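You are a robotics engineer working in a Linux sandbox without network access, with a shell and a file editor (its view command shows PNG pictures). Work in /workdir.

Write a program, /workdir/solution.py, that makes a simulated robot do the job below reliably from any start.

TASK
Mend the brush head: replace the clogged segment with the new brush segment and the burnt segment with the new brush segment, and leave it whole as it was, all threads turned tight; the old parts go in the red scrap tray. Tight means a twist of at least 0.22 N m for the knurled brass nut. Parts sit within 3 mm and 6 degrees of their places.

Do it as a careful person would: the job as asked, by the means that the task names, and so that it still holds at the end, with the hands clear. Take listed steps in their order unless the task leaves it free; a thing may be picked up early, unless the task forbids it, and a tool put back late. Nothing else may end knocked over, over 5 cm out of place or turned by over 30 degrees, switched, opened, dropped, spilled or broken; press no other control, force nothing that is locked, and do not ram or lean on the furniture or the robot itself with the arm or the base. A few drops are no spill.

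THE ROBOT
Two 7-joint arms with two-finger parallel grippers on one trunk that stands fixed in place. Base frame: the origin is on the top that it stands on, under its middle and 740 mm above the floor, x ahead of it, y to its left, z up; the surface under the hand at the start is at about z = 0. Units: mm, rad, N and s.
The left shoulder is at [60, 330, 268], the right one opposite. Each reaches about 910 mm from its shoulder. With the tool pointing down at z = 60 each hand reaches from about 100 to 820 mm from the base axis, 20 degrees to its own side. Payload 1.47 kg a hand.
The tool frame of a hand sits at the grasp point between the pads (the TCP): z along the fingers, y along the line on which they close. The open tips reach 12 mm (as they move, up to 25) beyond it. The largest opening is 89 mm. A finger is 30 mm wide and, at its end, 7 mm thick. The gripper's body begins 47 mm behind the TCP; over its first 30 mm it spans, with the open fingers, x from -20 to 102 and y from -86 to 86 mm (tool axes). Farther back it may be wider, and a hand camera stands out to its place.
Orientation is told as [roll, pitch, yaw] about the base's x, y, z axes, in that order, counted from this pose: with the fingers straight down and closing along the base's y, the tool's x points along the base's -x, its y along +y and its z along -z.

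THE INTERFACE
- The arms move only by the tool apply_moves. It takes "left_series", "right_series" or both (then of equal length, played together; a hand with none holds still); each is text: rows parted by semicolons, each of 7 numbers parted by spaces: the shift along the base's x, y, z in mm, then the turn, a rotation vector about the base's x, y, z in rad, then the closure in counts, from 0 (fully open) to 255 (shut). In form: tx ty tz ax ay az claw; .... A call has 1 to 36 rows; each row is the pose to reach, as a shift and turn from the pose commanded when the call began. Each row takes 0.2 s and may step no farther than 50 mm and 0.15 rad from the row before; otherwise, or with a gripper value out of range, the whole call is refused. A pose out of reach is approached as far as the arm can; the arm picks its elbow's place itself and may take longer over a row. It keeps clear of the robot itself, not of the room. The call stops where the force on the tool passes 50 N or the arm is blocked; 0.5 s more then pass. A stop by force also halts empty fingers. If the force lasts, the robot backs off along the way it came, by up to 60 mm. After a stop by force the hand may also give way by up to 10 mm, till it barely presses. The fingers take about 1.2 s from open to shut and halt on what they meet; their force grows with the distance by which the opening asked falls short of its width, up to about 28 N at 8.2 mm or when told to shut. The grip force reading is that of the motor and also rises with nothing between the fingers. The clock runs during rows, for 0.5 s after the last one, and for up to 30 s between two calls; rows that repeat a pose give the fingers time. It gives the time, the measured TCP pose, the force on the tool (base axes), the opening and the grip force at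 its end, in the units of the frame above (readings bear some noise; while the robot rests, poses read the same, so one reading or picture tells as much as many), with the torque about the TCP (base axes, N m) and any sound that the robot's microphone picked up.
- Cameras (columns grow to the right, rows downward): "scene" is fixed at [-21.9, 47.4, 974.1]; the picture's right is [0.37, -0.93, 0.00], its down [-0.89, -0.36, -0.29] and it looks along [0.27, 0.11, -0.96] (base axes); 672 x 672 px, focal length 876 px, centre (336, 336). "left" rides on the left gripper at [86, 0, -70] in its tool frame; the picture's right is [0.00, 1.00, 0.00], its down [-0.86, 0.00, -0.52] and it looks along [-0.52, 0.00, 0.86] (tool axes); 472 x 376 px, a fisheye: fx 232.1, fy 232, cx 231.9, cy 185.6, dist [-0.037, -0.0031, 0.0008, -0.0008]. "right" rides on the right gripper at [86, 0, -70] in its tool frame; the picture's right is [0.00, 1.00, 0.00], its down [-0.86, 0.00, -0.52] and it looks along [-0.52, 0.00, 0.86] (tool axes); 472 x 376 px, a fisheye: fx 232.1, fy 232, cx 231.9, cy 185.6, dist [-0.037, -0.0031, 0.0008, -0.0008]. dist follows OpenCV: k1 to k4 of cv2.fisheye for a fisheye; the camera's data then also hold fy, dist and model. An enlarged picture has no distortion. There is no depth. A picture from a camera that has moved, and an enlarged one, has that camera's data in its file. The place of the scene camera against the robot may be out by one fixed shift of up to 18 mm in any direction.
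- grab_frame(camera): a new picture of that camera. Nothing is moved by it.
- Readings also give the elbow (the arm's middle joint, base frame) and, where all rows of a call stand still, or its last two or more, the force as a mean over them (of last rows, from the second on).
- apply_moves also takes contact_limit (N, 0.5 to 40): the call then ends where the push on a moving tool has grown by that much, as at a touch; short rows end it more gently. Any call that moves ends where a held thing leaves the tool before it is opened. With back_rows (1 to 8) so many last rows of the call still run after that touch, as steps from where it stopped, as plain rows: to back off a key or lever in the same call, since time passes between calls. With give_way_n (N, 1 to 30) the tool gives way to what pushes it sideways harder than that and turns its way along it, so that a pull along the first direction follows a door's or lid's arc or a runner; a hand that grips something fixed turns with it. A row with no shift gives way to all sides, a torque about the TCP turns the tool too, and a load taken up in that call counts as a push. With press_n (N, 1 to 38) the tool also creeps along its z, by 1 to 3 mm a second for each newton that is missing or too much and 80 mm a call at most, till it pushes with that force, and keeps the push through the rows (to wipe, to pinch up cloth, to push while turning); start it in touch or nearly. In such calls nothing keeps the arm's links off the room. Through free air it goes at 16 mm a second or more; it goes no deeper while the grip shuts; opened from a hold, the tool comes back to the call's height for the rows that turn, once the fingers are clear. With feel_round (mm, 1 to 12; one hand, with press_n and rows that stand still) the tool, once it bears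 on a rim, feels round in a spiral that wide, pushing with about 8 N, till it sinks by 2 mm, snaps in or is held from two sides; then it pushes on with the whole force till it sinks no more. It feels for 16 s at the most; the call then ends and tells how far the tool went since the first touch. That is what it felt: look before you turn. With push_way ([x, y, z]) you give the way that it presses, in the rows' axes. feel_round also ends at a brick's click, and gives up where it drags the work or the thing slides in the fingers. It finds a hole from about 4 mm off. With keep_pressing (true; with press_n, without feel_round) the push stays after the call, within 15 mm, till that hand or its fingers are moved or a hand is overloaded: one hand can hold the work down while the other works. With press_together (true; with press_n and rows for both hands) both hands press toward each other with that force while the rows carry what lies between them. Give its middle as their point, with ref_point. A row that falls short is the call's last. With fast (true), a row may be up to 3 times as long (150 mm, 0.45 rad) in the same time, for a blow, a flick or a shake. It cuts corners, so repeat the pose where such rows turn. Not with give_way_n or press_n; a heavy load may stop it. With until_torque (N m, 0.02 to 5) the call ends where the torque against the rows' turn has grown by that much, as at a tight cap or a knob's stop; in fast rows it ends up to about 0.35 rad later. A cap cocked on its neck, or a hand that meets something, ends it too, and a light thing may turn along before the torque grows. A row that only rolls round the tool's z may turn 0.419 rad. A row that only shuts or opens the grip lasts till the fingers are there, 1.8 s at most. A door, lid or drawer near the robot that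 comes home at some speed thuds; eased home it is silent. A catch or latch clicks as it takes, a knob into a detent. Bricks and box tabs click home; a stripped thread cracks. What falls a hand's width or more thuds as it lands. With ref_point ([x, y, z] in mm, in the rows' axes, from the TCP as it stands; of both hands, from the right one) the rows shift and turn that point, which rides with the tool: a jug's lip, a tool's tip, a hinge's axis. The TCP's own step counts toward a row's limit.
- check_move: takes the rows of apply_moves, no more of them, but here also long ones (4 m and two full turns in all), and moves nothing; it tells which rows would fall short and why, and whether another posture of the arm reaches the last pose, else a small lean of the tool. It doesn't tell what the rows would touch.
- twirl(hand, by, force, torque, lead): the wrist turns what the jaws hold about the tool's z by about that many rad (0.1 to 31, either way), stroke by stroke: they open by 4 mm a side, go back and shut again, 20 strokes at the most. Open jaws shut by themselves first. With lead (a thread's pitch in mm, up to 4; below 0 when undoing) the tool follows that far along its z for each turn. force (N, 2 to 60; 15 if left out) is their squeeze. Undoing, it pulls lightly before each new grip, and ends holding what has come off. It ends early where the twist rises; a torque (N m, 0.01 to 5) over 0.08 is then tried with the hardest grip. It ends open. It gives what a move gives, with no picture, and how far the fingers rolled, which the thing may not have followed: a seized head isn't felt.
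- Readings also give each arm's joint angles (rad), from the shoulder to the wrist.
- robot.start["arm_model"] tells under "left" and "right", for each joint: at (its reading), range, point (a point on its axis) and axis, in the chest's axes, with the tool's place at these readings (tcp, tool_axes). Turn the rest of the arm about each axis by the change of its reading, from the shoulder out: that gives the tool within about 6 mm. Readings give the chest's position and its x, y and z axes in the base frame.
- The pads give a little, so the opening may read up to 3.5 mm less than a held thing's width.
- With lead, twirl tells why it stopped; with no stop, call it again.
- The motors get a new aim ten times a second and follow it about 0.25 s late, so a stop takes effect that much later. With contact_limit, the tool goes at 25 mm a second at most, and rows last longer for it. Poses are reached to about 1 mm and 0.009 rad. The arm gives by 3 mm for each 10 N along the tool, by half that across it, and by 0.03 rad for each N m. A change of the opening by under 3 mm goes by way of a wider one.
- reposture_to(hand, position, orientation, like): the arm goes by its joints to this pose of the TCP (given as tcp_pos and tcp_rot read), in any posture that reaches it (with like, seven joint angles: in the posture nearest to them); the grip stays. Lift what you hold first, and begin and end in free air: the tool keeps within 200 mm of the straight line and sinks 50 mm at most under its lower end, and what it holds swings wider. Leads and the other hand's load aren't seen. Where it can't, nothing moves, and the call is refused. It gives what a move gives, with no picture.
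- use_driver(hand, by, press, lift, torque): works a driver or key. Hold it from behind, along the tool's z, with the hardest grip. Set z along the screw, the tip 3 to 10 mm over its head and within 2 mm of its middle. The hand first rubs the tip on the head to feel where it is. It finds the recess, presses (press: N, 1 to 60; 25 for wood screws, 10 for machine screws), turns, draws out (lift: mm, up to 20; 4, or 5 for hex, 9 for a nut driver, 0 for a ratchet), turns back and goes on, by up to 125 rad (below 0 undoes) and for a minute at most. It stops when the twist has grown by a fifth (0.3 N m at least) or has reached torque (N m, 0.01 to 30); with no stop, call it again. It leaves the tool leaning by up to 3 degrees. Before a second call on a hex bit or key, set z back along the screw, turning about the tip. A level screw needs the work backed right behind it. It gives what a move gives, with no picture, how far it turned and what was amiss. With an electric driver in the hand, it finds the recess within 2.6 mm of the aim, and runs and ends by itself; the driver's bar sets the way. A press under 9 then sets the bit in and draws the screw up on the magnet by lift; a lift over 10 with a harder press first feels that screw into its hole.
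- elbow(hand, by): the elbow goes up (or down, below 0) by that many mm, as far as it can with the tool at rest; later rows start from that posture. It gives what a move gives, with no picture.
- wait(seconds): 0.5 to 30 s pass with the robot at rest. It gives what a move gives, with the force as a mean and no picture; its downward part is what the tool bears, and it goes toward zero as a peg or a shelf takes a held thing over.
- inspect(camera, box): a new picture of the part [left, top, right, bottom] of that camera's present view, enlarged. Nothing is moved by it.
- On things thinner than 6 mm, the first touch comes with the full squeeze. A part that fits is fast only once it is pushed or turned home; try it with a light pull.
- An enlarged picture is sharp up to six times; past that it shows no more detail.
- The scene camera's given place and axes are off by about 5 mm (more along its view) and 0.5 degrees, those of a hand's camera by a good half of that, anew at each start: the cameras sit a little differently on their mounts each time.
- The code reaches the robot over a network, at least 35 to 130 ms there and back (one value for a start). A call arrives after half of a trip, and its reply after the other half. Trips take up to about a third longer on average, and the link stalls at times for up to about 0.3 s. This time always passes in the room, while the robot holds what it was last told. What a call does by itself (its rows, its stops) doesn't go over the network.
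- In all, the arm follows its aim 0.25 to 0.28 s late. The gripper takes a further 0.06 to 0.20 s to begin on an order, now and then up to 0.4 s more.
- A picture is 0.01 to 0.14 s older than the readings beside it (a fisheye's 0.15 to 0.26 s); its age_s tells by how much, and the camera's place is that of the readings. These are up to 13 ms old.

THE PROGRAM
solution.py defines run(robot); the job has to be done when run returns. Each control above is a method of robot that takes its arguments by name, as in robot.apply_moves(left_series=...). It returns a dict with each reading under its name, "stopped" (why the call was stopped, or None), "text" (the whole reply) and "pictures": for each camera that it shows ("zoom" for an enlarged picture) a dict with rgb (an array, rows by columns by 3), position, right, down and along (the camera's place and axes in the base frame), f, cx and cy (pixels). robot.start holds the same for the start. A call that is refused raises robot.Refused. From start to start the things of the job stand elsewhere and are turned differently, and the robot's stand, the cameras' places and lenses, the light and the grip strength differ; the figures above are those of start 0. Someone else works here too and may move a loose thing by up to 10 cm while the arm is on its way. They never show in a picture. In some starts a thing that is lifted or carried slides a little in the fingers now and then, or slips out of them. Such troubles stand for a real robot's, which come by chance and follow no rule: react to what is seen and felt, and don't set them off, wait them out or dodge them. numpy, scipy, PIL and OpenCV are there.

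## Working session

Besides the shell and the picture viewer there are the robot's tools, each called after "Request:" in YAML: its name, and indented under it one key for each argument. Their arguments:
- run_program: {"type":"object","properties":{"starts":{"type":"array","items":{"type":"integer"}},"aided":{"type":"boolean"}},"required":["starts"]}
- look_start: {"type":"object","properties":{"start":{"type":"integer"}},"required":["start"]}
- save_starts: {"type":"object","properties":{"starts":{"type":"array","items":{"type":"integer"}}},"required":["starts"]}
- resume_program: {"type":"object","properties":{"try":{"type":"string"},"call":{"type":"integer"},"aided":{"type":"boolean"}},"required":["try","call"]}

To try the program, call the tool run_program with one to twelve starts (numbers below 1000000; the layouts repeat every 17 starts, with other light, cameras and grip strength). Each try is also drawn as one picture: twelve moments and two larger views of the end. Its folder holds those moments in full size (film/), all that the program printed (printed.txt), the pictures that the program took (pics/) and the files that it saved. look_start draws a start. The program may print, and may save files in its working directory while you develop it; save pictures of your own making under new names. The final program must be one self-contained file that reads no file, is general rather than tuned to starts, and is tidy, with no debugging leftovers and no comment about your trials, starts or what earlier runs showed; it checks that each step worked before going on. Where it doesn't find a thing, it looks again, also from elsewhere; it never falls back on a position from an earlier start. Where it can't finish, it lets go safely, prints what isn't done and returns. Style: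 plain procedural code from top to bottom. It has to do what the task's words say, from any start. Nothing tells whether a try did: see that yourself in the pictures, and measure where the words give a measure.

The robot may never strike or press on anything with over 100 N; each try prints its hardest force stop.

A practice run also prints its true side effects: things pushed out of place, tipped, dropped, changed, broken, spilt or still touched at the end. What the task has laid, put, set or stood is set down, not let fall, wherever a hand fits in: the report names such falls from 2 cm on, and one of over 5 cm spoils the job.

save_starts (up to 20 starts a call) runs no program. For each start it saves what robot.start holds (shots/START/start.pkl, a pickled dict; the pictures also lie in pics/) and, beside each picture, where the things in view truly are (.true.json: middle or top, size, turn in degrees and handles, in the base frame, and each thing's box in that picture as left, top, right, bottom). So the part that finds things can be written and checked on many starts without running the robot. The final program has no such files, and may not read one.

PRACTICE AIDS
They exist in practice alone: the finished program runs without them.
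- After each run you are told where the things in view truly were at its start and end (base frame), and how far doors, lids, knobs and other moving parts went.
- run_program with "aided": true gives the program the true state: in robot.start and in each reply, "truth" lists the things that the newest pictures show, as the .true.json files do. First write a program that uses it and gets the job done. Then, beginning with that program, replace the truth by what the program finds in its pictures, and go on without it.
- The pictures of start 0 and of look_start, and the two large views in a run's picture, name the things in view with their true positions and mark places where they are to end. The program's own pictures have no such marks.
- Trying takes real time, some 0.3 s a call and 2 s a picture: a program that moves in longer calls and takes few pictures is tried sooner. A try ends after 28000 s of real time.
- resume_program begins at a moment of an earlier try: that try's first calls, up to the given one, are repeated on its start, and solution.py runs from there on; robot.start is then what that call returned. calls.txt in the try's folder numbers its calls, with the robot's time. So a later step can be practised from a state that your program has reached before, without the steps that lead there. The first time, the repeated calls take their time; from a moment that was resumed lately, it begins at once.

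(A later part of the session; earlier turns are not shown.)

```bash
cd /workdir; cat dev/plan.py; sed -n 1,330p dev/job.py
```

```text
# ---------------------------------------------------------------- room to work in
MAP_HALF, MAP_STEP = 560.0, 4.0
# Points of the hand, and how far each has to stay from the other arm's axis.
HAND_OUTLINE = np.array([[0, 86, 47], [0, -86, 47], [-102, 0, 47], [0, 0, 47], [0, 0, 270]])
ARM_MARGINS = np.array([52, 52, 52, 123, 123])


def cells(points):
    return (points[..., :2] - state["map_centre"] + MAP_HALF) / MAP_STEP


def map_bench(pictures):
    """Note for each place how far it is from the edge of the bare mat; the things of the job count as mat."""
    state["map_centre"] = state["head"][:2].copy()
    mat = np.max([sample(picture["maps"]["mat"], plan_view(picture, state["head"], 0, MAP_HALF, MAP_STEP)[1])
                  for picture in pictures], axis=0)
    shapes = [placed(ring(125, 0), state["head"]), placed(brick(-108, 108, -88, 88, 0), state["tray"])]
    shapes += [placed(ring(140, 0), at(shoulder, 0)) for shoulder in SHOULDER.values()]
    shapes += [placed(ring(48, 0), part["pose"]) for part in state["parts"] if part["place"] == "bench"]
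    for shape in shapes:
        cv2.fillConvexPoly(mat, cv2.convexHull(np.round(cells(shape)).astype(np.int32)), 1.0)
    bare = cv2.medianBlur(mat, 3) > 0.4
    state["margin"] = MAP_STEP * (distance_transform_edt(bare) - distance_transform_edt(~bare))


def prism(solid, pose, is_round):
    """An upright prism round the solid: its middle and yaw, its radius or half length and width, and its top."""
    corners = placed(solid, np.r_[0, 0, 0, pose[3:5], 0])
    low, high = corners.min(axis=0), corners.max(axis=0)
    middle = placed((low + high) / 2, at(pose, 0, pose[5]))
    return at(middle, 0, pose[5]), (high - low)[:1 if is_round else 2] / 2, pose[2] + high[2]


def obstacles(ignore=None):
    """What stands on the bench, as prisms."""
    walls = [brick(-85, 85, y, y + 8, TRAY_TOP) for y in (-65, 57)] + [brick(x, x + 8, -65, 65, TRAY_TOP) for x in (-85, 77)]
    return ([prism(solid, state["head"], True) for solid in (PLATTER, STUD)]
            + [prism(solid, state["tray"], False) for solid in walls]
            + [prism(solid, part["pose"], part["round"] and upright(part)) for part in state["parts"]
               if part is not ignore and part["place"] != "hand" for solid, _ in part["pieces"]])


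def room(points, things):
    """Each point's distance from the nearest thing. What is not mat counts as a steep hill, as the leaflet is one."""
    x, y = np.clip(np.round(cells(points)).astype(int), 0, len(state["margin"]) - 1).T
    distance = 0.8 * (state["margin"][y, x] + points[:, 2] / 1.4)
    for middle, size, top in things:
        offset = points[:, :2] - middle[:2]
        if len(size) == 1:
            side = np.linalg.norm(offset, axis=1) - size[0]
        else:
            side = np.max(np.abs(offset @ np.c_[unit(middle[5]), unit(middle[5] + np.pi / 2)]) - size, axis=1)
        distance = np.minimum(distance, np.maximum(side, points[:, 2] - top))
    return distance


def clearance(pose, opening, things):
    return room(placed(hand_points(opening), pose), things).min()


def low_approaches(pose, opening, things, part):
    """Beside the other arm the wrist only fits low down, so the hand comes to a part aslant from farther out."""
    other, low, routes = OTHER[state["hand"]], at_height(pose, pose[2] + 60), []
    if part and part["place"] != "hand" and span(pose, other) < 230:
        points = np.r_[placed(hand_points(opening), pose), placed(corners_of(part), part["pose"])] - pose[:3]
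        for turn in (0, -0.6, 0.6, -1.2, 1.2):
            stage = np.r_[pose[:2] + 110 * unit(bearing(pose, other) + turn), TRAVEL_HEIGHT, pose[3:]]
            if all(room(points + between[:3], things).min() > 4 for between in np.linspace(stage, low, 12)):
                routes.append([stage, low])
    return routes[:2]


def go_over(pose, low_routes=()):
    """Go to the spot over the pose, straight or by way of the head, if the arm can go on to the pose from there."""
    hover = at_height(pose, max(pose[2], TRAVEL_HEIGHT))
    middle = [np.r_[state["head"][:2], max(aim()[2], hover[2]), end[3:]] for end in (aim(), hover)]
    for route in ([hover], [*middle, hover], *low_routes):
        if reachable([*route, pose]):
            for waypoint in route:
                move(waypoint)
            state["way_out"] = [] if route[-1] is hover else route
            return True
    return False


def go_to_best(options, opening, part=None):
    """Of the options (cost, pose, what for), go over the cheapest that has room and is in reach; returns it."""
    things, ranked = obstacles(part), []
    for cost, pose, purpose in options:
        free, turn = clearance(pose, opening, things), abs(wrist(pose))
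        if free > -3 and NEAR_REACH < span(pose) < FAR_REACH:
            cost += 6 * np.exp(-free / 2.5) + 1.5 * (turn > WRIST_RANGE) + 0.05 * (turn + abs(wrist(pose) - wrist(aim())))
            beside_arm = [span(point, OTHER[state["hand"]]) for point in placed(HAND_OUTLINE, pose)]
            ranked.append((cost + 0.6 * max(0, *(ARM_MARGINS - beside_arm)), pose, purpose))
    rise()
    for _ in range(min(len(ranked), 24)):
        _, pose, purpose = min(ranked, key=lambda option: option[0])
        if go_over(pose, low_approaches(pose, opening, things, part)):
            return pose, purpose
        # What is much like a pose out of reach is tried later.
        ranked = [(cost + 1.5 * (gap(other, pose) < 40 and np.abs(wrap(other[3:] - pose[3:])).max() < 0.1), other, what)
                  for cost, other, what in ranked if other is not pose]
    return None, None


def go_over_head(pose):
    rise()
    if not go_over(pose):
        raise OutOfReach("the hand cannot reach its place on the head")


def go_to_view(xy, z, turn=0.0):
    """Bring the camera to where it looks down on xy; `turn` asks for a view from another side."""
    options = [(back / 100 + abs(wrap(yaw - aim()[5] - turn)), at(xy[:2] - back * unit(yaw), z, yaw), None)
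               for back in (0, 70, 140) for yaw in aim()[5] + np.arange(8) * np.pi / 4]
    return go_to_best(options, FULL_OPENING)[0] is not None


def free_spots(part, hands):
    """Bare places on the mat for the part, in easy reach of these hands, near the head; as (cost, place)."""
    ticks = np.arange(-400, 401, 8.0)
    grid = np.dstack(np.meshgrid(ticks, ticks)).reshape(-1, 2) + state["head"][:2]
    free = room(np.c_[grid, np.zeros(len(grid))], [*obstacles(part), (state["tray"], [85, 65], TRAY_TOP)])
    score = 1000 - np.linalg.norm(grid - state["head"][:2], axis=1)
    score -= 6 * np.maximum(0, part["radius"] + 48 - free) + 1000 * (free < part["radius"] + 14)
    for hand, shoulder in SHOULDER.items():
        reach = np.linalg.norm(grid - shoulder, axis=1)
        score -= 3 * (np.maximum(0, 280 - reach) + (hand in hands) * np.maximum(0, reach - 600))
    spots = []
    while score.max() > 0 and len(spots) < 8:
        spots.append((-score.max() / 100, grid[score.argmax()]))
        score[np.linalg.norm(grid - spots[-1][1], axis=1) < 50] = 0
    return spots


# ---------------------------------------------------------------- picking up and setting down
SLANT, PLAY = 0.95, 13


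def plain_grip(part, yaw=0.0):
    """The hand's frame in the part's frame when it holds it from straight above."""
    return frame(at((0, 0), part["hold"], yaw))


def grips(part):
    """Ways to hold a part, as (cost, grip); a segment is best held with the camera on its toe's side."""
    if upright(part) and part["round"]:
        return [(0.0, plain_grip(part, yaw)) for yaw in np.arange(12) * np.pi / 6]
    if upright(part):
        ways = product(np.arange(4) * np.pi / 2, (0, -0.12, -0.25, 0.15, 0.3), (0, -8, 8, -15, 15), (0, 7, 14))
        return [(2.0 * any((side, lean, shift)) + 4 * abs(lean) + 0.06 * abs(shift) + 0.007 * higher ** 2,
                 frame(at(shift * unit(side), part["hold"] - 12 + higher, side, lean)) @ frame(at((0, 0), 12)))
                for side, lean, shift, higher in ways]
    # A fallen part is taken from straight above, or aslant from its top's side to be turned upright.
    axes, middle = turn_of(part["pose"][3:]).T, placed(np.array([0, 0, 0.56 * part["top"]]), part["pose"])
    z, options = max(29.0, middle[2] + 12) if axes[2, 2] > -0.7 else middle[2] + 22, []
    for x, y, _ in [way * axis for axis in axes[:2] if abs(axis[2]) < 0.3 for way in (1, -1)]:
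        yaw = np.arctan2(y, x) - np.pi / 2
        options.append((5.0, at(middle, z, yaw)))
        if not part["worn"] and (part["round"] or axes[2, :2] @ unit(yaw) > -0.5):
            options.append((0.0, at(middle[:2] + 16 * unit(yaw), z, yaw, SLANT)))
    return [(cost, np.linalg.inv(frame(part["pose"])) @ frame(pose)) for cost, pose in options]


def holding_at(part, pose, grip=None):
    """Where the hand is when the part in it is at the pose."""
    return pose_of(frame(pose) @ (part["grip"] if grip is None else grip))


def resting(part, xy, z, yaw):
    """The held part's pose when it is set down on a level surface."""
    return pose_of(frame(at(xy, z, yaw)) @ part["rest"])


def close_on(part, grip):
    """Shut the fingers; True if the part is between them. Notes which way up it will be set down."""
    jaws(0)
    if abs(reading("opening") - part["width"]) > (4 if upright(part) and part["place"] != "astray" else 22):
        jaws(max(reading("opening"), part["width"]) + PLAY)
        return False
    rest = np.eye(4)
    if not upright(part):
        rest = frame(at((0, 0), 0, 0, SLANT - np.pi / 2 if aim()[4] > SLANT / 2 else 0.0)) @ np.linalg.inv(grip)
        corners = placed(corners_of(part), pose_of(rest))
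        rest[:3, 3] -= [*corners[:, :2].mean(axis=0), corners[:, 2].min()]
    part.update(grip=grip, rest=rest, place="hand", pinch=float(reading("opening")))
    state["held"] = part
    return True


def let_go(part, place, pose):
    state["held"] = None
    part.update(place=place, pose=at(pose, pose[2]) if part["round"] else pose.copy(), known=True)
    part["fallen"] = not np.allclose(part["rest"], np.eye(4))
    jaws(part["pinch"] + PLAY)
    rise()


def search(part):
    """Look for a loose part round its last place: close by first, then from higher up and from other sides."""
    rise()
    jaws(FULL_OPENING)
    for z, turn in ((170, 0.0), (260, np.pi), (380, np.pi / 2), (380, np.pi)):
        if go_to_view(part["pose"], z, turn):
            if z < 200 and locate(part, close_up(np.r_[part["pose"][:2], 25], 130), 120):
                return True
            if locate(part, photo(), 1.3 * z) and go_to_view(part["pose"], 170):
                if locate(part, close_up(np.r_[part["pose"][:2], 25], 110), 50):
                    return True
    return False


def go_to_grip(part, spoilt):
    """Go over the part and open the jaws as far as there is room; returns the grip, or None if there is none."""
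    least = part["width"] + (7 if upright(part) else 20)
    options = [(cost + 3 * sum(np.allclose(grip, bad) for bad in spoilt), holding_at(part, part["pose"], grip), grip)
               for cost, grip in grips(part)]
    pose, grip = go_to_best(options, least, part)
    if pose is not None:
        jaws(least + np.clip(2 * clearance(pose, least, obstacles(part)), 0, 6))
    return grip


def take(part, grip):
    """Go straight down round the part and shut the fingers; True if it is between them."""
    goal = holding_at(part, part["pose"], grip)
    if feel(goal[2] + 0.5, 5.0, 8) and measured()[2] > goal[2] + 3:
        return False
    settle(goal, 0.6)
    return close_on(part, grip)


def pick_from_bench(part, hand):
    """Take a loose part, with this hand if it can, else with the other; it is seen anew just before the grip."""
    spoilt, hands = [], [hand, OTHER[hand], hand]
    for _ in range(10):
        if state["hand"] != hands[0]:
            take_turn(hands[0])
        part["known"] = part["known"] or search(part)
        grip = go_to_grip(part, spoilt) if part["known"] else None
        if grip is None:
            hands.pop(0)
            if hands:
                continue
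            break
        move_z(90)
        planned = holding_at(part, part["pose"], grip)
        part["known"] = locate(part, close_up(part["pose"][:3] + [0, 0, part["top"] / 2], 85), 70)
        goal = holding_at(part, part["pose"], grip)
        if part["known"] and gap(goal, planned) < 10 and np.abs(wrap(goal[3:] - planned[3:])).max() < 0.3:
            move(at_height(goal, 90))
            if take(part, grip):
                return
            spoilt.append(grip)
            part["known"] = False
    raise Trouble(f"the {part['name']} could not be {'picked up' if part['known'] else 'found'}")


def pick_from_head(part):
    spoilt = []
    for _ in range(3):
        grip = go_to_grip(part, spoilt)
        if grip is None:
            raise OutOfReach(f"the hand cannot get at the {part['name']}")
        move_z(BRISTLE_TOP + 30)
        if take(part, grip):
            return
        spoilt.append(grip)
    raise Dropped(f"the {part['name']} could not be gripped in its seat")


def comes_free():
    """Pull lightly at what is in the jaws."""
    z = aim()[2]
    if feel(z + 5, 6.0):
        move_z(z)
        return False
    return True


def pick_astray(part):
    """Take a part that lies anyhow on the head; the fingers go down round its middle as far as they get."""
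    middle, tried = part["pose"][:3] + part["pieces"][0][0].mean(axis=0), []
    opening = part["width"] + (16 if part["round"] else 30)
    for _ in range(3):
        options = [(up / 8 + sum(3 * np.cos(yaw - bad) ** 2 for bad in tried), at(middle, middle[2] + 25 + up, yaw), None)
                   for yaw in np.arange(12) * np.pi / 6 for up in (0, 8)]
        pose, _ = go_to_best(options, opening, part)
        if pose is None:
            break
        jaws(opening)
        if feel(pose[2] - 12, 4.0, 30):
            play([aim() + [0, 0, 1.5, 0, 0, 0]])
        if close_on(part, np.linalg.inv(frame(part["pose"])) @ frame(measured())):
            if comes_free():
                return
            state["held"], part["place"] = None, "astray"
            jaws(opening)
        tried.append(pose[5])
    raise Dropped(f"the {part['name']} could not be taken off the head")


def lower(part, pose, place):
    """Set the held part down gently at the pose; False if it meets something on the way."""
    goal = holding_at(part, pose)
    move_z(goal[2] + 68)
    feel(goal[2] - 25, 4.0, 41)
    if measured()[2] > goal[2] + 16:
        rise()
        return False
    let_go(part, place, pose)
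    return True


def lay_aside(part, next_hand):
    """Set the held part on a free spot, turned so that next_hand can take it with the plain grip."""
    spots, things = free_spots(part, (state["hand"], next_hand)), obstacles(part)
    _, next_grip = min(grips({**part, "pose": pose_of(part["rest"])}), key=lambda option: option[0])
    for _ in range(3):
        options = []
        for cost, xy in spots:
            for yaw in np.arange(12) * np.pi / 6:
                pose = resting(part, xy, 0, yaw)
                again = holding_at(part, pose, next_grip)
                awkward = max(0, abs(wrist(again, next_hand)) - 1.8) + max(0, 6 - clearance(again, 50, things))
                options.append((cost + 3 * awkward * (not part["round"]), holding_at(part, pose), pose))
        _, pose = go_to_best(options, part["width"] + PLAY, part)
        if pose is None:
            break
        if lower(part, pose, "bench"):
            return True
        spots = [(cost, xy) for cost, xy in spots if gap(xy, pose) > 90]
    raise Trouble(f"no free spot was found for the {part['name']}")


def follow_tray():
    """Look at the tray again and note where it and what lies in it are now; True if it has stayed put."""
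    before = state["tray"]
    pose = find_tray(photo(), before, 220)
    for turn in (0.0, np.pi):
        if pose is None and go_to_view(before, 380, turn):
            pose = find_tray(photo(), before, 300)
    if pose is None:
        raise Trouble("the scrap tray was not found again")
    pose[5] = before[5] + wrap(2 * (pose[5] - before[5])) / 2
    state["tray"] = pose
    for part in state["parts"]:
        if part["place"] == "tray":
            part["pose"] = pose_of(frame(pose) @ np.linalg.inv(frame(before)) @ frame(part["pose"]))
    return gap(pose, before) < 12 and abs(pose[5] - before[5]) < 0.15


def over_red(picture, pose):
    """Whether the picture shows the tray rather than the mat round this place."""
    pixels = project(picture, placed(ring(32, TRAY_FLOOR), at(pose, 0)))[None]
    red, mat = (sample(picture["maps"][colour], pixels).mean() for colour in ("red", "mat"))
    return red > 0.25 and mat < 0.1


def scrap(part):
    """Set the held part in the tray; if this hand cannot reach there, lay it aside for the other."""
    for _ in range(4):
        options = []
        for x, y, yaw in [(x, y, k * np.pi / 2) for x in (-36, 36) for y in (-12, 0, 12) for k in range(4)]:
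            local = frame(resting(part, (x, y) + 6 * unit(yaw), TRAY_FLOOR, yaw))
            pose = pose_of(frame(state["tray"]) @ local)
            crowded = sum(max(0, 58 - gap(pose, other["pose"])) for other in state["parts"] if other["place"] == "tray")
            options.append((abs(y) / 20 + crowded, holding_at(part, pose), local))
        _, local = go_to_best(options, part["width"] + PLAY, part)
        if local is None:
            return lay_aside(part, OTHER[state["hand"]])
        if follow_tray() and aim()[2] < 300:
            pose = pose_of(frame(state["tray"]) @ local)
            move(at_height(holding_at(part, pose), TRAVEL_HEIGHT))
            if lower(part, pose, "tray"):
                picture = photo()
                if not locate(part, picture, 40) or not over_red(picture, part["pose"]):
                    part.update(place="bench", known=False)
                return True
    raise Trouble(f"the {part['name']} could not be set in the tray")


# ---------------------------------------------------------------- work on the head
def seat_segment(part):
    """Set the held segment in its pocket; False if it had to be laid aside for a new grip."""
    pocket = part["seat"]
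    if state["hand"] == state["main"] and np.allclose(part["grip"][:2], np.eye(4)[:2]):
        # It first stands with its toe on the platter: that tells how high it sits in the fingers, a picture the rest.
        rest = at(pocket[:2] - 8 * unit(pocket[5]), PLATTER_TOP, pocket[5])
        go_over_head(holding_at(part, rest))
        for _ in range(3):
            move(holding_at(part, rest) + [0, 0, 18, 0, 0, 0])
            feel(holding_at(part, rest)[2] - 5, 3.0)
            touch = measured()
            picture = close_up(rest[:3] - [*20 * unit(pocket[5]), 0], 40)
            foot, _, agree = fit_edges([picture], [(FOOT, "darkness", "dark")], rest, [0, 1], (8, 4, 2, 1))
            if agree < 0.15 or touch[2] > holding_at(part, rest)[2] + 14:
                break
            goal = at(touch[:2] + pocket[:2] - foot[:2], touch[2] + 3, pocket[5])
            move_z(goal[2])
            move(goal)
            settle(goal, 0.4)
            feel(touch[2] - 10, 8.0)
            if measured()[2] > touch[2] - 4.5:
                feel_round()
                feel(touch[2] - 10, 8.0)
            if measured()[2] < touch[2] - 4.5:
                let_go(part, "head", pocket)
                return True
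            move_z(touch[2] + 18)
    lay_aside(part, state["main"])
    return False


def centre_over_stud(part, z, angle):
    """Hold the round part over the stud, by where a picture shows it in the fingers; returns the hand's pose for z."""
    pose = at(state["head"], z, with_wrist(state["head"], 0, angle)[5] - pose_of(part["grip"])[5])
    go_over_head(holding_at(part, pose))
    height = BRISTLE_TOP + 12 + part["hold"]
    move_z(height)
    if part["name"] != "washer":
        guess = pose_of(frame(measured()) @ np.linalg.inv(part["grip"]))
        picture = close_up(guess, part["radius"] + 22)
        seen, _, agree = fit_edges([picture], outline_of(part), guess, [0, 1, 2], (7, 4, 2, 1))
        if agree > 0.3:
            part["grip"] = np.linalg.inv(frame(seen)) @ frame(measured())
    goal = holding_at(part, pose)
    move(at_height(goal, height))
    settle(at_height(goal, height), 0.4)
    return goal


def put_on_stud(part):
    """Slide the disc or the washer down the stud; False if it had to be laid aside for a new grip."""
    if state["hand"] == state["main"]:
        goal = centre_over_stud(part, part["home"], 0.0)
        for _ in range(4):
            feel(goal[2] - 4, 5.0)
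            if measured()[2] < goal[2] + (9 if part["name"] == "washer" else 3.5):
                let_go(part, "head", part["seat"])
                return True
            feel_round()
    lay_aside(part, state["main"])
    return False


def roll(angle, step, **options):
    """Turn the hand about the stud, rising or sinking with the thread; positive undoes."""
    start, count = aim(), int(abs(angle) / step) + 1
    change = np.array([0, 0, THREAD_PITCH / (2 * np.pi), 0, 0, 1]) * angle
    return play([start + change * (k + 1) / count for k in range(count)], **options)


def regrip_nut(nut, angle):
    """Open, wind the wrist to the angle and grip the nut on the stud again."""
    state["held"] = None
    jaws(nut["width"] + PLAY)
    goal = with_wrist(state["head"], nut["pose"][2] + nut["hold"], angle)
    play(path(aim(), goal, np.arange(1, 15) / 14))
    settle(goal, 1.0)
    if not close_on(nut, plain_grip(nut)):
        raise Trouble("the nut is not between the fingers")
    nut["place"] = "head"
```

```bash
cd /workdir; sed -n 330,650p dev/job.py; cat dev/debug.py dev/drops.py dev/plans.txt dev/lg.sh dev/off.py dev/pk.py dev/sub.py
```

```text
def turn_nut(nut, angle, step, limit):
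    """One stroke; returns why it stopped early, or None."""
    before = wrist(aim())
    stop = roll(angle, step, until_torque=limit)
    nut["pose"][2] += (wrist(aim()) - before) * THREAD_PITCH / (2 * np.pi)
    return stop


def undo_nut(nut):
    go_over_head(with_wrist(state["head"], nut["pose"][2] + nut["hold"], -WRIST_RANGE))
    jaws(nut["width"] + PLAY)
    move_z(BRISTLE_TOP + 30)
    if feel(nut["pose"][2] + nut["hold"], 6.0):
        raise Trouble("the fingers met something on their way down to the nut")
    for _ in range(14):
        regrip_nut(nut, -WRIST_RANGE)
        turn_nut(nut, 2 * WRIST_RANGE, 0.38, 0.45)
        if nut["pose"][2] > STUD_TOP - 2 and comes_free():
            nut.update(place="hand", grip=plain_grip(nut))
            return
        nut["pose"][2] = min(nut["pose"][2], STUD_TOP + 1)
    raise Trouble("the nut does not come off")


def start_nut(nut):
    """Turn the held nut onto the thread's first turn; False if it had to be laid aside for a new grip."""
    if state["hand"] == state["main"]:
        for attempt in range(3):
            goal = centre_over_stud(nut, STUD_TOP, WRIST_RANGE)
            feel(goal[2] - 5, 4.0)
            if attempt or measured()[2] > goal[2] + 3:
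                feel_round()
                feel(goal[2] - 5, 4.0)
            move_z(aim()[2] - 1)
            nut["pose"] = at(state["head"], STUD_TOP)
            turn_nut(nut, -2 * WRIST_RANGE, 0.25, 0.2)
            if not comes_free():
                state["held"], nut["place"] = None, "head"
                return True
    lay_aside(nut, state["main"])
    return False


def twist():
    """Turn on in small steps; the twist that the nut then takes, from the higher half of the readings."""
    readings = []
    for _ in range(8):
        play([aim() - [0, 0, 0, 0, 0, 0.06]])
        readings.append(reading("wrist_torque")[2])
    return np.mean(sorted(readings)[4:])


def tighten_nut(nut):
    """Run the nut down until it bears, then turn on until the fingers slide round it; returns the twist."""
    twists = []
    for _ in range(20):
        regrip_nut(nut, WRIST_RANGE if not twists else 1.0)
        if twists:
            roll(-1.3, 0.07, until_torque=0.6)
        elif not turn_nut(nut, -2 * WRIST_RANGE, 0.3, 0.15):
            nut["pose"][2] = max(nut["pose"][2], nut["home"])
            continue
        twists = [*twists, twist()]
        if twists[-1] < 0.4 * TIGHT_TWIST:
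            twists = []
        elif len(twists) > 1 and max(twists[1:]) > TIGHT_TWIST:
            let_go(nut, "head", nut["seat"])
            return max(twists)
    raise Trouble("the nut does not turn tight")


def look_at_head(angle=0.0, z=175):
    go_over_head(with_wrist(state["head"], z, angle))
    jaws(FULL_OPENING)
    return close_up(np.r_[state["head"][:2], 60], 125)


def measure_pockets():
    """With the disc off, the pockets' rims show exactly how the head is turned."""
    model = [(placed(POCKET, at(POCKET_RADIUS * unit(a), 0, a)), "darkness", "dark") for a in np.arange(6) * np.pi / 3]
    for angle in (0.0, 1.5, -1.5):
        pose, _, agree = fit_edges([look_at_head(angle)], model, state["head"], [0, 1, 5], (4, 2, 1.5, 1))
        if agree > 0.2 and gap(pose, state["head"]) < 2:
            state["head"][5] = pose[5]
            return
    raise Trouble("the pockets' rims could not be made out")


def check_segments():
    yaws, orange = state["head"][5] + np.arange(6) * np.pi / 3, np.zeros(6)
    for angle in (0.0, 1.5, -1.5):
        orange = np.maximum(orange, bristle_tops(look_at_head(angle), "orange", yaws))
        if orange.min() > 0.4:
            return
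    raise Trouble("not every pocket holds a good segment")


def check_seated(part):
    for angle in (wrist(aim()), 0.8, -0.8):
        seen, _, agree = fit_edges([look_at_head(angle)], outline_of(part), part["seat"], [2], (4, 2, 1))
        if agree > 0.3 and abs(seen[2] - part["home"]) < 2.5:
            return
    raise Trouble(f"the {part['name']} does not sit at its height")


# ---------------------------------------------------------------- the job
def go_after(part):
    """Let the fingers go from a part that has got away, and see whether it lies on the head."""
    state["held"] = None
    part.update(place="bench", known=False, fallen=True, pose=at(measured(), 0))
    pause(1.0)
    jaws(max(reading("opening"), part["width"] + PLAY))
    if gap(part["pose"], state["head"]) < 190:
        if state["hand"] != state["main"]:
            take_turn(state["main"])
        middle = find_on_head(part, [look_at_head(angle, 185) for angle in (2.1, 0.0, -2.1)])
        if middle is not None:
            pose = at(middle, middle[2] - part["pieces"][0][0][:, 2].mean())
            if part["seat"] is not None and gap(pose, part["seat"]) < 7 and pose[2] < part["home"] + 13:
                part.update(place="head", pose=at_height(part["seat"], STUD_TOP - 1 if part is state["clamp"][0] else part["home"]))
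            else:
                part.update(place="astray", pose=pose)


def lies_on_disc(part):
    """Whether the nut or the washer lies between hub and segments, where no finger gets at it."""
    return (part["place"] == "astray" and state["clamp"][-1]["place"] == "head"
            and gap(part["pose"], state["head"]) < 58 and part["pose"][2] < 76)


def deliver(part, put, hand=None):
    """Pick the part up wherever it is and call put(part), until that tells of success; go after it if it slips."""
    for _ in range(10):
        try:
            if part["place"] in ("head", "astray") and state["hand"] != state["main"]:
                take_turn(state["main"])
            if lies_on_disc(part):
                take_off_clamp()
                part.update(place="bench", pose=state["clamp"][-1]["pose"].copy())
                put = put_by
            if part["place"] == "astray":
                pick_astray(part)
                put_by(part)
                part.update(known=False, fallen=True)
            if part["place"] == "head":
                (undo_nut if part is state["clamp"][0] else pick_from_head)(part)
            elif part["place"] == "bench":
                pick_from_bench(part, hand or state["main"])
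            if put(part):
                return
        except Dropped as trouble:
            print(f"Looking again, as {trouble}.")
            go_after(part)
        except OutOfReach as trouble:
            print(f"Taking up a new posture, as {trouble}.")
            if part["place"] != "hand":
                state["held"] = None
                jaws(max(reading("opening"), part["width"] + PLAY))
            take_turn(state["hand"])
    raise Trouble(f"the {part['name']} did not get to its place")


def put_by(part):
    return lay_aside(part, state["main"])


def take_off_clamp():
    for part in state["clamp"]:
        if part["place"] == "head":
            deliver(part, put_by)


def put_back_clamp():
    """Disc, washer and nut go back in that order; those that have to come off again meanwhile go back anew."""
    for _ in range(10):
        part = [part for part in state["clamp"] if part["place"] != "head"][-1]
        deliver(part, start_nut if part is state["clamp"][0] else put_on_stud)
        if part["place"] == "head" and part is state["clamp"][0]:
            return
        if part["place"] == "head" and part is state["clamp"][-1]:
            check_seated(part)
    raise Trouble("disc, washer and nut did not all get back on the stud")


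def throw_out(part, hand=None):
    """Get a worn segment off the head and, if that can be done now, into the tray."""
    try:
        deliver(part, scrap, hand)
    except Trouble as trouble:
        if part["place"] != "bench":
            raise
        print(f"Going on, although {trouble}.")


def find_bench():
    """Find the head roughly, and choose the hand that has all of it in easy reach."""
    place = find_head([prepared(picture, None if name == "scene" else name)
                       for name, picture in state["robot"].start["pictures"].items()])
    for joint in (2.4, 1.2, -1.2):
        if place is None:
            for hand in SHOULDER:
                state["hand"] = hand
                climb(400)
                swing(bearing(measured()), 240, 540, MIRROR[hand] * joint)
            place = find_head([photo(camera) for camera in ("scene", "left", "right")])
    if place is None:
        raise Trouble("the brush head was not found")
    state["head"] = at(place, 0)
    state["main"] = min(SHOULDER, key=lambda hand: abs(span(place, hand) - 420) + 500 * (span(place, hand) < 275))


def survey():
    """Measure the head, and with it how the camera sits on the hand; find the tray, the spares and free room.

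    Returns what the pockets hold, and the spare segments."""
    take_turn(state["main"])
    wide = [photo()]
    move(with_wrist(aim(), 420, np.pi / 2))
    wide.append(photo())
    place = find_head(wide)
    if place is None:
        raise Trouble("the brush head is not seen from above")
    state["head"] = at(place, 0)
    model = [(PLATTER, "brightness", "grey"), (DISC + [0, 0, 54], "blueness", "blue"), (NUT + [0, 0, 80], "redness", "brass")]
    state["head"], _, _ = fit_edges(wide, model[:1], state["head"], [0, 1], (16, 8, 4))
    state["tray"] = None
    close = [look_at_head(angle, 165) for angle in (2.1, 0.0, -2.1)]
    state["head"], state["mount"][state["main"]], agree = fit_edges(close, model, state["head"], [0, 1], (10, 6, 3, 1.5, 1), np.zeros(6))
    if agree < 0.3:
        raise Trouble("the head's outline could not be made out")
    names = name_segments(wide)
    spares = []
    for side in (0.0, 0.45, -0.45, None):
        for picture in wide:
            if state["tray"] is None:
                state["tray"] = find_tray(picture, state["head"], 480)
            for xy in sightings({**KINDS["good segment"], "pose": state["head"]}, picture, 480):
                pose, quality = match(picture, KINDS["good segment"]["pieces"], xy, [(0, 0, yaw) for yaw in YAWS])
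                if quality > 0.35 and all(gap(pose, spare["pose"]) > 30 for spare in spares):
                    spares.append(new_part("good segment", pose, "bench"))
        if state["tray"] is not None and len(spares) >= 2:
            map_bench(wide)
            return names, spares
        if side is not None:
            climb(420)
            for angle in (-np.pi / 2, np.pi / 2):
                move(with_wrist(SHOULDER[state["hand"]] + 330 * unit(bearing(state["head"]) + side), 500, angle))
                wide.append(photo())
    raise Trouble("the scrap tray was not found" if state["tray"] is None else "two spare segments were not found")


def mend(to_do):
    find_bench()
    names, spares = survey()
    segments = [new_part(name, pocket_pose(index), "head") for index, name in enumerate(names)]
    state["clamp"] = [new_part(name, at(state["head"], KINDS[name]["home"]), "head")
                      for name in ("brass nut", "washer", "clamp disc")]
    take_off_clamp()
    measure_pockets()
    for index, part in enumerate(segments):
        part.update(pose=pocket_pose(index), seat=pocket_pose(index))
    to_do.pop(0)

    worn = [segments[names.index(name)] for name in ("clogged segment", "burnt segment")]
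    for part in worn:
        throw_out(part)
        spare = min((other for other in spares if other["place"] == "bench"), key=lambda other: gap(other["pose"], part["seat"]))
        spare["seat"], part["seat"] = part["seat"], None
        deliver(spare, seat_segment)
        to_do.pop(0)
    check_segments()

    put_back_clamp()
    print(f"The nut is tight, with a twist of {tighten_nut(state['clamp'][0]):.2f} N m.")
    check_seated(state["clamp"][0])
    to_do.pop(0)

    for part in worn * 2:
        if part["place"] != "tray":
            throw_out(part, min(SHOULDER, key=lambda hand: abs(span(state["tray"], hand) - 430)))
    if any(part["place"] != "tray" for part in worn):
        raise Trouble("an old segment is not in the tray")
    to_do.pop(0)


def stand_back():
    """Set down whatever is still in the hand, and lift the hand clear."""
    part = state["held"]
    try:
        if part and part["place"] == "hand":
            lay_aside(part, state["hand"])
    except (Trouble, state["robot"].Refused):
        if state["held"]:
            feel(part["hold"] - 5)
    state["held"] = None
    try:
        jaws(max(50, min(FULL_OPENING, float(reading("opening")) + 12)))
        climb(300)
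    except (Trouble, state["robot"].Refused) as trouble:
        print(f"The hand could not be lifted clear: {trouble}")


def run(robot):
    state.update(robot=robot, reply=robot.start, held=None, parts=[], aim={}, way_out=[],
                 claw={hand: 0 for hand in SHOULDER}, mount={hand: np.zeros(6) for hand in SHOULDER})
    for hand in SHOULDER:
        state["hand"] = hand
        set_aim(measured())
    to_do = ["take off nut, washer and clamp disc", "replace the clogged segment", "replace the burnt segment",
             "put disc, washer and nut back and turn the nut tight", "put the old segments in the scrap tray"]
    try:
        mend(to_do)
    except (Trouble, robot.Refused) as trouble:
        print(f"Stopped: {trouble}. Not done: {'; '.join(to_do)}.")
    stand_back()


# ================================================================ DEBUG (development only)
import pickle, traceback, time as _time
_log = open('log.txt', 'w'); _D = {'depth': 0, 'n': 0, 'truth': None}
def R1(x, n=1): return np.round(np.array(x, float), n).tolist()
def fmt(v):
    if isinstance(v, dict): return v.get('name') or ('pic' if 'rgb' in v else 'dict')
    if isinstance(v, np.ndarray) and v.size == 6: return '[%.1f %.1f %.1f | %.2f %.2f %.2f]' % tuple(v)
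    if isinstance(v, np.ndarray) and v.size < 6: return str(R1(v))
    if isinstance(v, np.ndarray): return 'arr'
    if isinstance(v, (float, np.floating)): return '%.2f' % v
    if isinstance(v, (list, tuple)): return '(' + ', '.join(fmt(x) for x in v) + ')' if len(v) < 7 else 'list%d' % len(v)
    if callable(v): return getattr(v, '__name__', 'fn')
    return str(v)
def log(*a):
    _log.write('%5.0f %s%s\n' % (state['reply']['time'], ' ' * _D['depth'], ' '.join(fmt(x) for x in a))); _log.flush()
def _wrap(name, enter=True, extra=None):
    f = globals()[name]
    def g(*a, **k):
        if enter: log('>', name, *a); _D['depth'] += 1
        try: r = f(*a, **k)
        except Exception as e:
            if enter: _D['depth'] -= 1
            log('!', name, type(e).__name__, str(e)[:200]); raise
        if enter: _D['depth'] -= 1
        if not enter: log(name, *(extra(a, r) if extra else [*a, '->', r]))
        elif r is not None or extra: log('<', name, r, *(extra(a, r) if extra else []))
        return r
    g.__name__ = name; globals()[name] = g
def _truth(name, near):
    key = {'brass nut': 'nut', 'washer': 'washer', 'clamp disc': 'disc', 'tray': 'tray'}.get(name, 'segment')
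    T = [t for t in (_D['truth'] or []) if key in t['name'] and 'centre' in t]
    if not T: return ''
    t = min(T, key=lambda t: gap(t['centre'], near)); c = np.array(t['centre'][:2]); yaw = np.radians(t.get('yaw', 0))
    if key == 'segment': c = c + 6 * unit(yaw)
    return 'TRUE-err %s z%.1f dyaw %.1f' % (R1(near[:2] - c), t['centre'][2], np.degrees(wrap(near[5] - yaw)))
for _n in ('take_turn', 'survey', 'search', 'pick_from_bench', 'pick_from_head', 'lay_aside', 'scrap', 'seat_segment', 'put_on_stud', 'undo_nut',
           'start_nut', 'tighten_nut', 'lower', 'measure_pockets', 'check_segments', 'check_seated', 'follow_tray', 'stand_back', 'centre_over_stud', 'go_after', 'pick_astray'): _wrap(_n)
_wrap('feel', False, lambda a, r: [*a, '->', r, 'z', measured()[2], 'F', reading('ft_force'), 'op', float(reading('opening'))])
_wrap('feel_round', False, lambda a, r: [measured()])
_wrap('close_on', False, lambda a, r: [a[0], r, 'op', float(reading('opening')), measured(), 'wrist', wrist(measured())])
_wrap('let_go', False, lambda a, r: [*a])
_wrap('locate', False, lambda a, r: [a[0], r, a[0]['pose'], _truth(a[0]['name'], a[0]['pose'])])
_wrap('match', False, lambda a, r: [a[2], '->', r[0], r[1]])
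_wrap('find_tray', False, lambda a, r: [r, _truth('tray', r) if r is not None else ''])
_wrap('fit_edges', False, lambda a, r: [a[1][0][1], a[2], '->', r[0], 'agree', r[2], '' if r[1] is None else R1(r[1], 3)])
_wrap('go_to_best', False, lambda a, r: [len(a[0]), '->', r[0], '' if r[0] is None else 'wrist %.1f span %.0f' % (wrist(r[0]), span(r[0]))])
_wrap('turn_nut', False, lambda a, r: [a[1], '->', str(r)[:80], 'z', a[0]['pose'][2], 'tq', float(reading('wrist_torque')[2]), 'F', reading('ft_force'), 'wrist', wrist(aim())])
_wrap('twist', False, lambda a, r: [r, 'wrist', wrist(aim()), _nut_yaw()])
def _nut_yaw():
    if 'truth' not in state['robot'].start: return ''
    r = state['robot'].r.inspect(camera=state['hand'], box=[212, 210, 252, 250])
    return [t['yaw'] for t in r['truth'] if 'nut' in t['name']]
_wrap('name_segments', False, lambda a, r: [r, state['head']])
_wrap('find_on_head', False, lambda a, r: [a[0], r, _truth(a[0]['name'], np.r_[r, 0, 0, 0]) if r is not None else [(t['name'], t['centre']) for t in _D['truth'] or [] if a[0]['name'].split()[-1] in t['name']]])
_wrap('find_head', False, lambda a, r: [r])
class _Proxy:
    def __init__(s, r): s.r = r; s.start = r.start; s.Refused = r.Refused
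    def __getattr__(s, name):
        def call(**k):
            try: r = getattr(s.r, name)(**k)
            except s.r.Refused as e:
                log('REFUSED', name, str(e)[:300]); raise
            if name in ('grab_frame', 'inspect'):
                _D['n'] += 1; _D['truth'] = r.get('truth'); h = k['camera'] if k['camera'] != 'scene' else state['hand']
                tag = next((f.name for f in traceback.extract_stack()[::-1] if f.name not in ('call', 'photo', 'close_up', 'g', '<listcomp>', 'look_at_head')), '')
                log('pic', _D['n'], tag); q = state['reply']
                pickle.dump(dict(pic=list(r['pictures'].values())[0], hand=h, pose=np.r_[q[h + '_tcp_pos'], q[h + '_tcp_rot']], op=q[h + '_opening'], truth=r.get('truth'),
                                 mount=state['mount'], head=state.get('head'), tray=state.get('tray'), parts=state['parts'], state={k: v for k, v in state.items() if k not in ('robot', 'reply')}), open('s%03d_%s.pkl' % (_D['n'], tag), 'wb'))
            elif name == 'check_move':
                if 'fall short' in r['text']: log('check_move:', __import__('re').sub(r'(, \d+)+(, \d+)', r'..\2', r['text'])[:130].replace('\n', '|'))
            else:
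                t = r['text']; head = t[:t.find('time:')] if 'time:' in t else t[:200]
                if r['stopped'] and not ('changed by as much' in r['stopped'] or 'torque grew' in r['stopped']) or 'feel_round' in k or 'sound' in t.lower() or 'out of reach' in t or 'heard' in t:
                    log('REPLY', name, {a: b for a, b in k.items() if 'series' not in a}.__repr__(), 'stopped=', r['stopped'], '|', ' / '.join(l for l in t.split('\n') if not l.startswith(('left', 'right', 'chest', 'time', 'stopped in')))[:420])
            return r
        return call
def restore(path, **more):
    import glob
    d = pickle.load(open(glob.glob('/workdir/runs/' + path + '*')[0], 'rb')); aims = state['aim']
    if 'state' in d: state.update(d['state'])
    else: state.update(head=d['head'], tray=d['tray'], mount=d['mount'], parts=d['parts'], hand=d['hand'], main=d['hand'], map_centre=d['head'][:2], margin=np.full((281, 281), 200.0))
    state['aim'] = aims; state.update(more)
    state['claw'] = {h: int(round(255 * (1 - state['reply'][h + '_opening'] / 89))) for h in SHOULDER}
    if state['held']: state['claw'][state['hand']] = 255
    return {p['name'] + str(sum(q['name'] == p['name'] for q in state['parts'][:i]) or ''): p for i, p in enumerate(state['parts'])}
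_run = run
def run(robot):
    try: _run(_Proxy(robot))
    except Exception:
        _log.write(traceback.format_exc()); _log.flush(); raise
    print('sim time %.0f' % state['reply']['time'])
# ---- dev only: lets go of parts in mid-air to exercise the recovery
import os, re
_m = re.search(r'start(\d+)', os.getcwd()); _S = int(_m[1]) if _m else None
# (put function, part, radius from the head's middle, angle from pocket 0 or 'seat'/'bench', pitch)
PLANS = eval(open('/workdir/dev/plans.txt').read())
_plan = list(PLANS.get(_S, []))
def _dropper(name):
    f = globals()[name]
    def g(part, *a):
        for item in _plan:
            if item[0] == name and item[1] in part['name']:
                _plan.remove(item); _, _, r, where, pitch = item; rise()
                if where == 'seat': xy = part['seat'][:2] + r * unit(part['seat'][5] + 1.0); yaw = part['seat'][5] if not part['round'] else aim()[5]
                elif where == 'bench': xy = free_spots(KINDS['clamp disc'], (state['hand'],))[0][1]; yaw = aim()[5]
                elif where == 'tray': xy = state['tray'][:2]; yaw = aim()[5]
                else: xy = state['head'][:2] + r * unit(state['head'][5] + where); yaw = aim()[5]
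                move(at(xy, 162, yaw, pitch)); log('FORCED DROP', item, aim())
                state['held'] = None; jaws(part['pinch'] + 12); move(at(xy, 175, yaw))
                raise Dropped('dev drop')
        return f(part, *a)
    g.__name__ = name; globals()[name] = g
for _n in ('put_by', 'scrap', 'put_on_stud', 'start_nut', 'seat_segment'): _dropper(_n)
print('cwd', os.getcwd(), 'plan', len(_plan))
{35: [('put_by','nut',0,'seat',0),('put_by','washer',1,'seat',0),('put_by','disc',0,'seat',0),('scrap','clogged',1,'seat',0),('seat_segment','good',3,'seat',0)],
 36: [('put_by','nut',32,0.52,0),('put_by','washer',35,3.0,0),('put_on_stud','disc',20,1.0,0)],
 39: [('put_by','nut',66,1.047,0),('put_by','washer',66,3.14,0),('put_by','disc',8,2.0,0),('scrap','burnt',15,2.0,0)],
 42: [('put_by','nut',0,'bench',0.7),('put_by','washer',0,'bench',0.9),('scrap','clogged',0,'bench',0.5),('seat_segment','good',0,'bench',0.5)],
 43: [('put_on_stud','washer',7,1.0,0),('start_nut','nut',14,2.0,0),('scrap','burnt',0,'tray',0.3)],
 44: [('seat_segment','good',25,2.0,0),('scrap','burnt',60,1.3,0),('put_on_stud','disc',0,'bench',0.3)],
 47: [('seat_segment','good',14,'seat',0),('scrap','burnt',9,'seat',0),('put_on_stud','washer',0,'bench',0),('start_nut','nut',0,'bench',0)],
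 50: [('seat_segment','good',0,'bench',-0.6),('put_by','disc',55,2.0,0),('put_by','washer',20,2.0,0)]}
#!/bin/sh
# lg.sh run [from time] [to time]
awk -v a=${2:-0} -v b=${3:-99999} '$1>=a && $1<=b' /workdir/runs/$1/log.txt | grep -vE " pic |< lower|< lay_aside|match|> lower" | sed 's/| 0.00 0.00/|/g; s/| -0.00 0.00/|/g; s/| 0.00 -0.00/|/g; s/| -0.00 -0.00/|/g' | cut -c1-${W:-200}
import sys,glob,pickle,time
sys.path.insert(0,'/workdir/dev')
from pk import montage
exec(open('/workdir/dev/clean.py').read())
state.update(empty=[],way_out=[],mount={'left':np.zeros(6),'right':np.zeros(6)},parts=[],held=None)
np.set_printoptions(precision=2,suppress=True,linewidth=160)
R='/workdir/runs/'
def load(f):
    d=pickle.load(open(f,'rb')); h=d['hand'] if d['pic']['rgb'].shape[0]!=672 else None
    state['reply']={f'{h}_tcp_pos':d['pose'][:3],f'{h}_tcp_rot':d['pose'][3:],f'{h}_opening':d['op']}
    if 'mount' in d: state['mount']=d['mount']
    if d.get('head') is not None: state['head']=d['head']
    p=prepared(d['pic'],h); p.update(tcp=d['pose'],truth=d.get('truth') or [],file=f,op=d['op']); return p
def L(run,n): return load(glob.glob(R+f'{run}/s{n:03d}*')[0])
def tr(p,name): return [t for t in p['truth'] if name in t['name'] and 'centre' in t]
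def draw(p,model,pose,S=2,mount=None,found=True):
    im=cv2.resize(p['rgb'],None,fx=S,fy=S,interpolation=cv2.INTER_CUBIC)
    for piece in model:
        c=cv2.convexHull(project(p,placed(piece[0],pose),mount).astype(np.float32))
        cv2.polylines(im,[np.round((c*S-.5)*16).astype(np.int32)],True,(0,255,255),1,cv2.LINE_AA,4)
        if found and len(piece)==3:
            pts,pix,n,w=edges_of(p,*piece,pose,1.5,mount)
            for a,b in zip(pix,w):
                if b>0.2: cv2.circle(im,tuple(np.round(a*S-.5).astype(int)),1,(255,0,255),-1)
    return im
def classes(p):
    m=p['maps']; col=dict(mat=(0,120,0),red=(255,0,0),orange=(255,130,0),brass=(255,255,0),blue=(0,0,255),dark=(60,60,60))
    im=sum(m[k][...,None]*np.array(v) for k,v in col.items())+(m['grey']-m['dark'])[...,None]*220
    return np.clip(im,0,255).astype(np.uint8)
import sys,pickle,glob,os,numpy as np
from PIL import Image, ImageDraw
def montage(ims,labels,cols,W=0):
    ims=[Image.fromarray(np.asarray(i,np.uint8)) for i in ims]
    if W: ims=[i.resize((W,int(i.height*W/i.width)),Image.LANCZOS) for i in ims]
    w=max(i.width for i in ims); h=max(i.height for i in ims)
    m=Image.new('RGB',(w*cols,h*((len(ims)+cols-1)//cols)))
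    for k,(i,l) in enumerate(zip(ims,labels)):
        ImageDraw.Draw(i).text((3,3),l,fill=(255,255,0)); m.paste(i,(w*(k%cols),h*(k//cols)))
    return m
if __name__=='__main__':
    out,cols=sys.argv[1],int(sys.argv[2]); fs=sys.argv[3:]
    montage([pickle.load(open(f,'rb'))['pic']['rgb'] for f in fs],[f.split('/')[-2][:3]+' '+os.path.basename(f)[:-4] for f in fs],cols,int(os.environ.get('W',0))).save(out)
def sub(f,a,b,n=1):
    s=open('/workdir/dev/'+f).read(); assert s.count(a)==n,(f,a,s.count(a))
    open('/workdir/dev/'+f,'w').write(s.replace(a,b))
def between(f,a,b,new):
    s=open('/workdir/dev/'+f).read(); i=s.index(a); j=s.index(b,i+1) if b else len(s)
    open('/workdir/dev/'+f,'w').write(s[:i]+new+s[j:])
```

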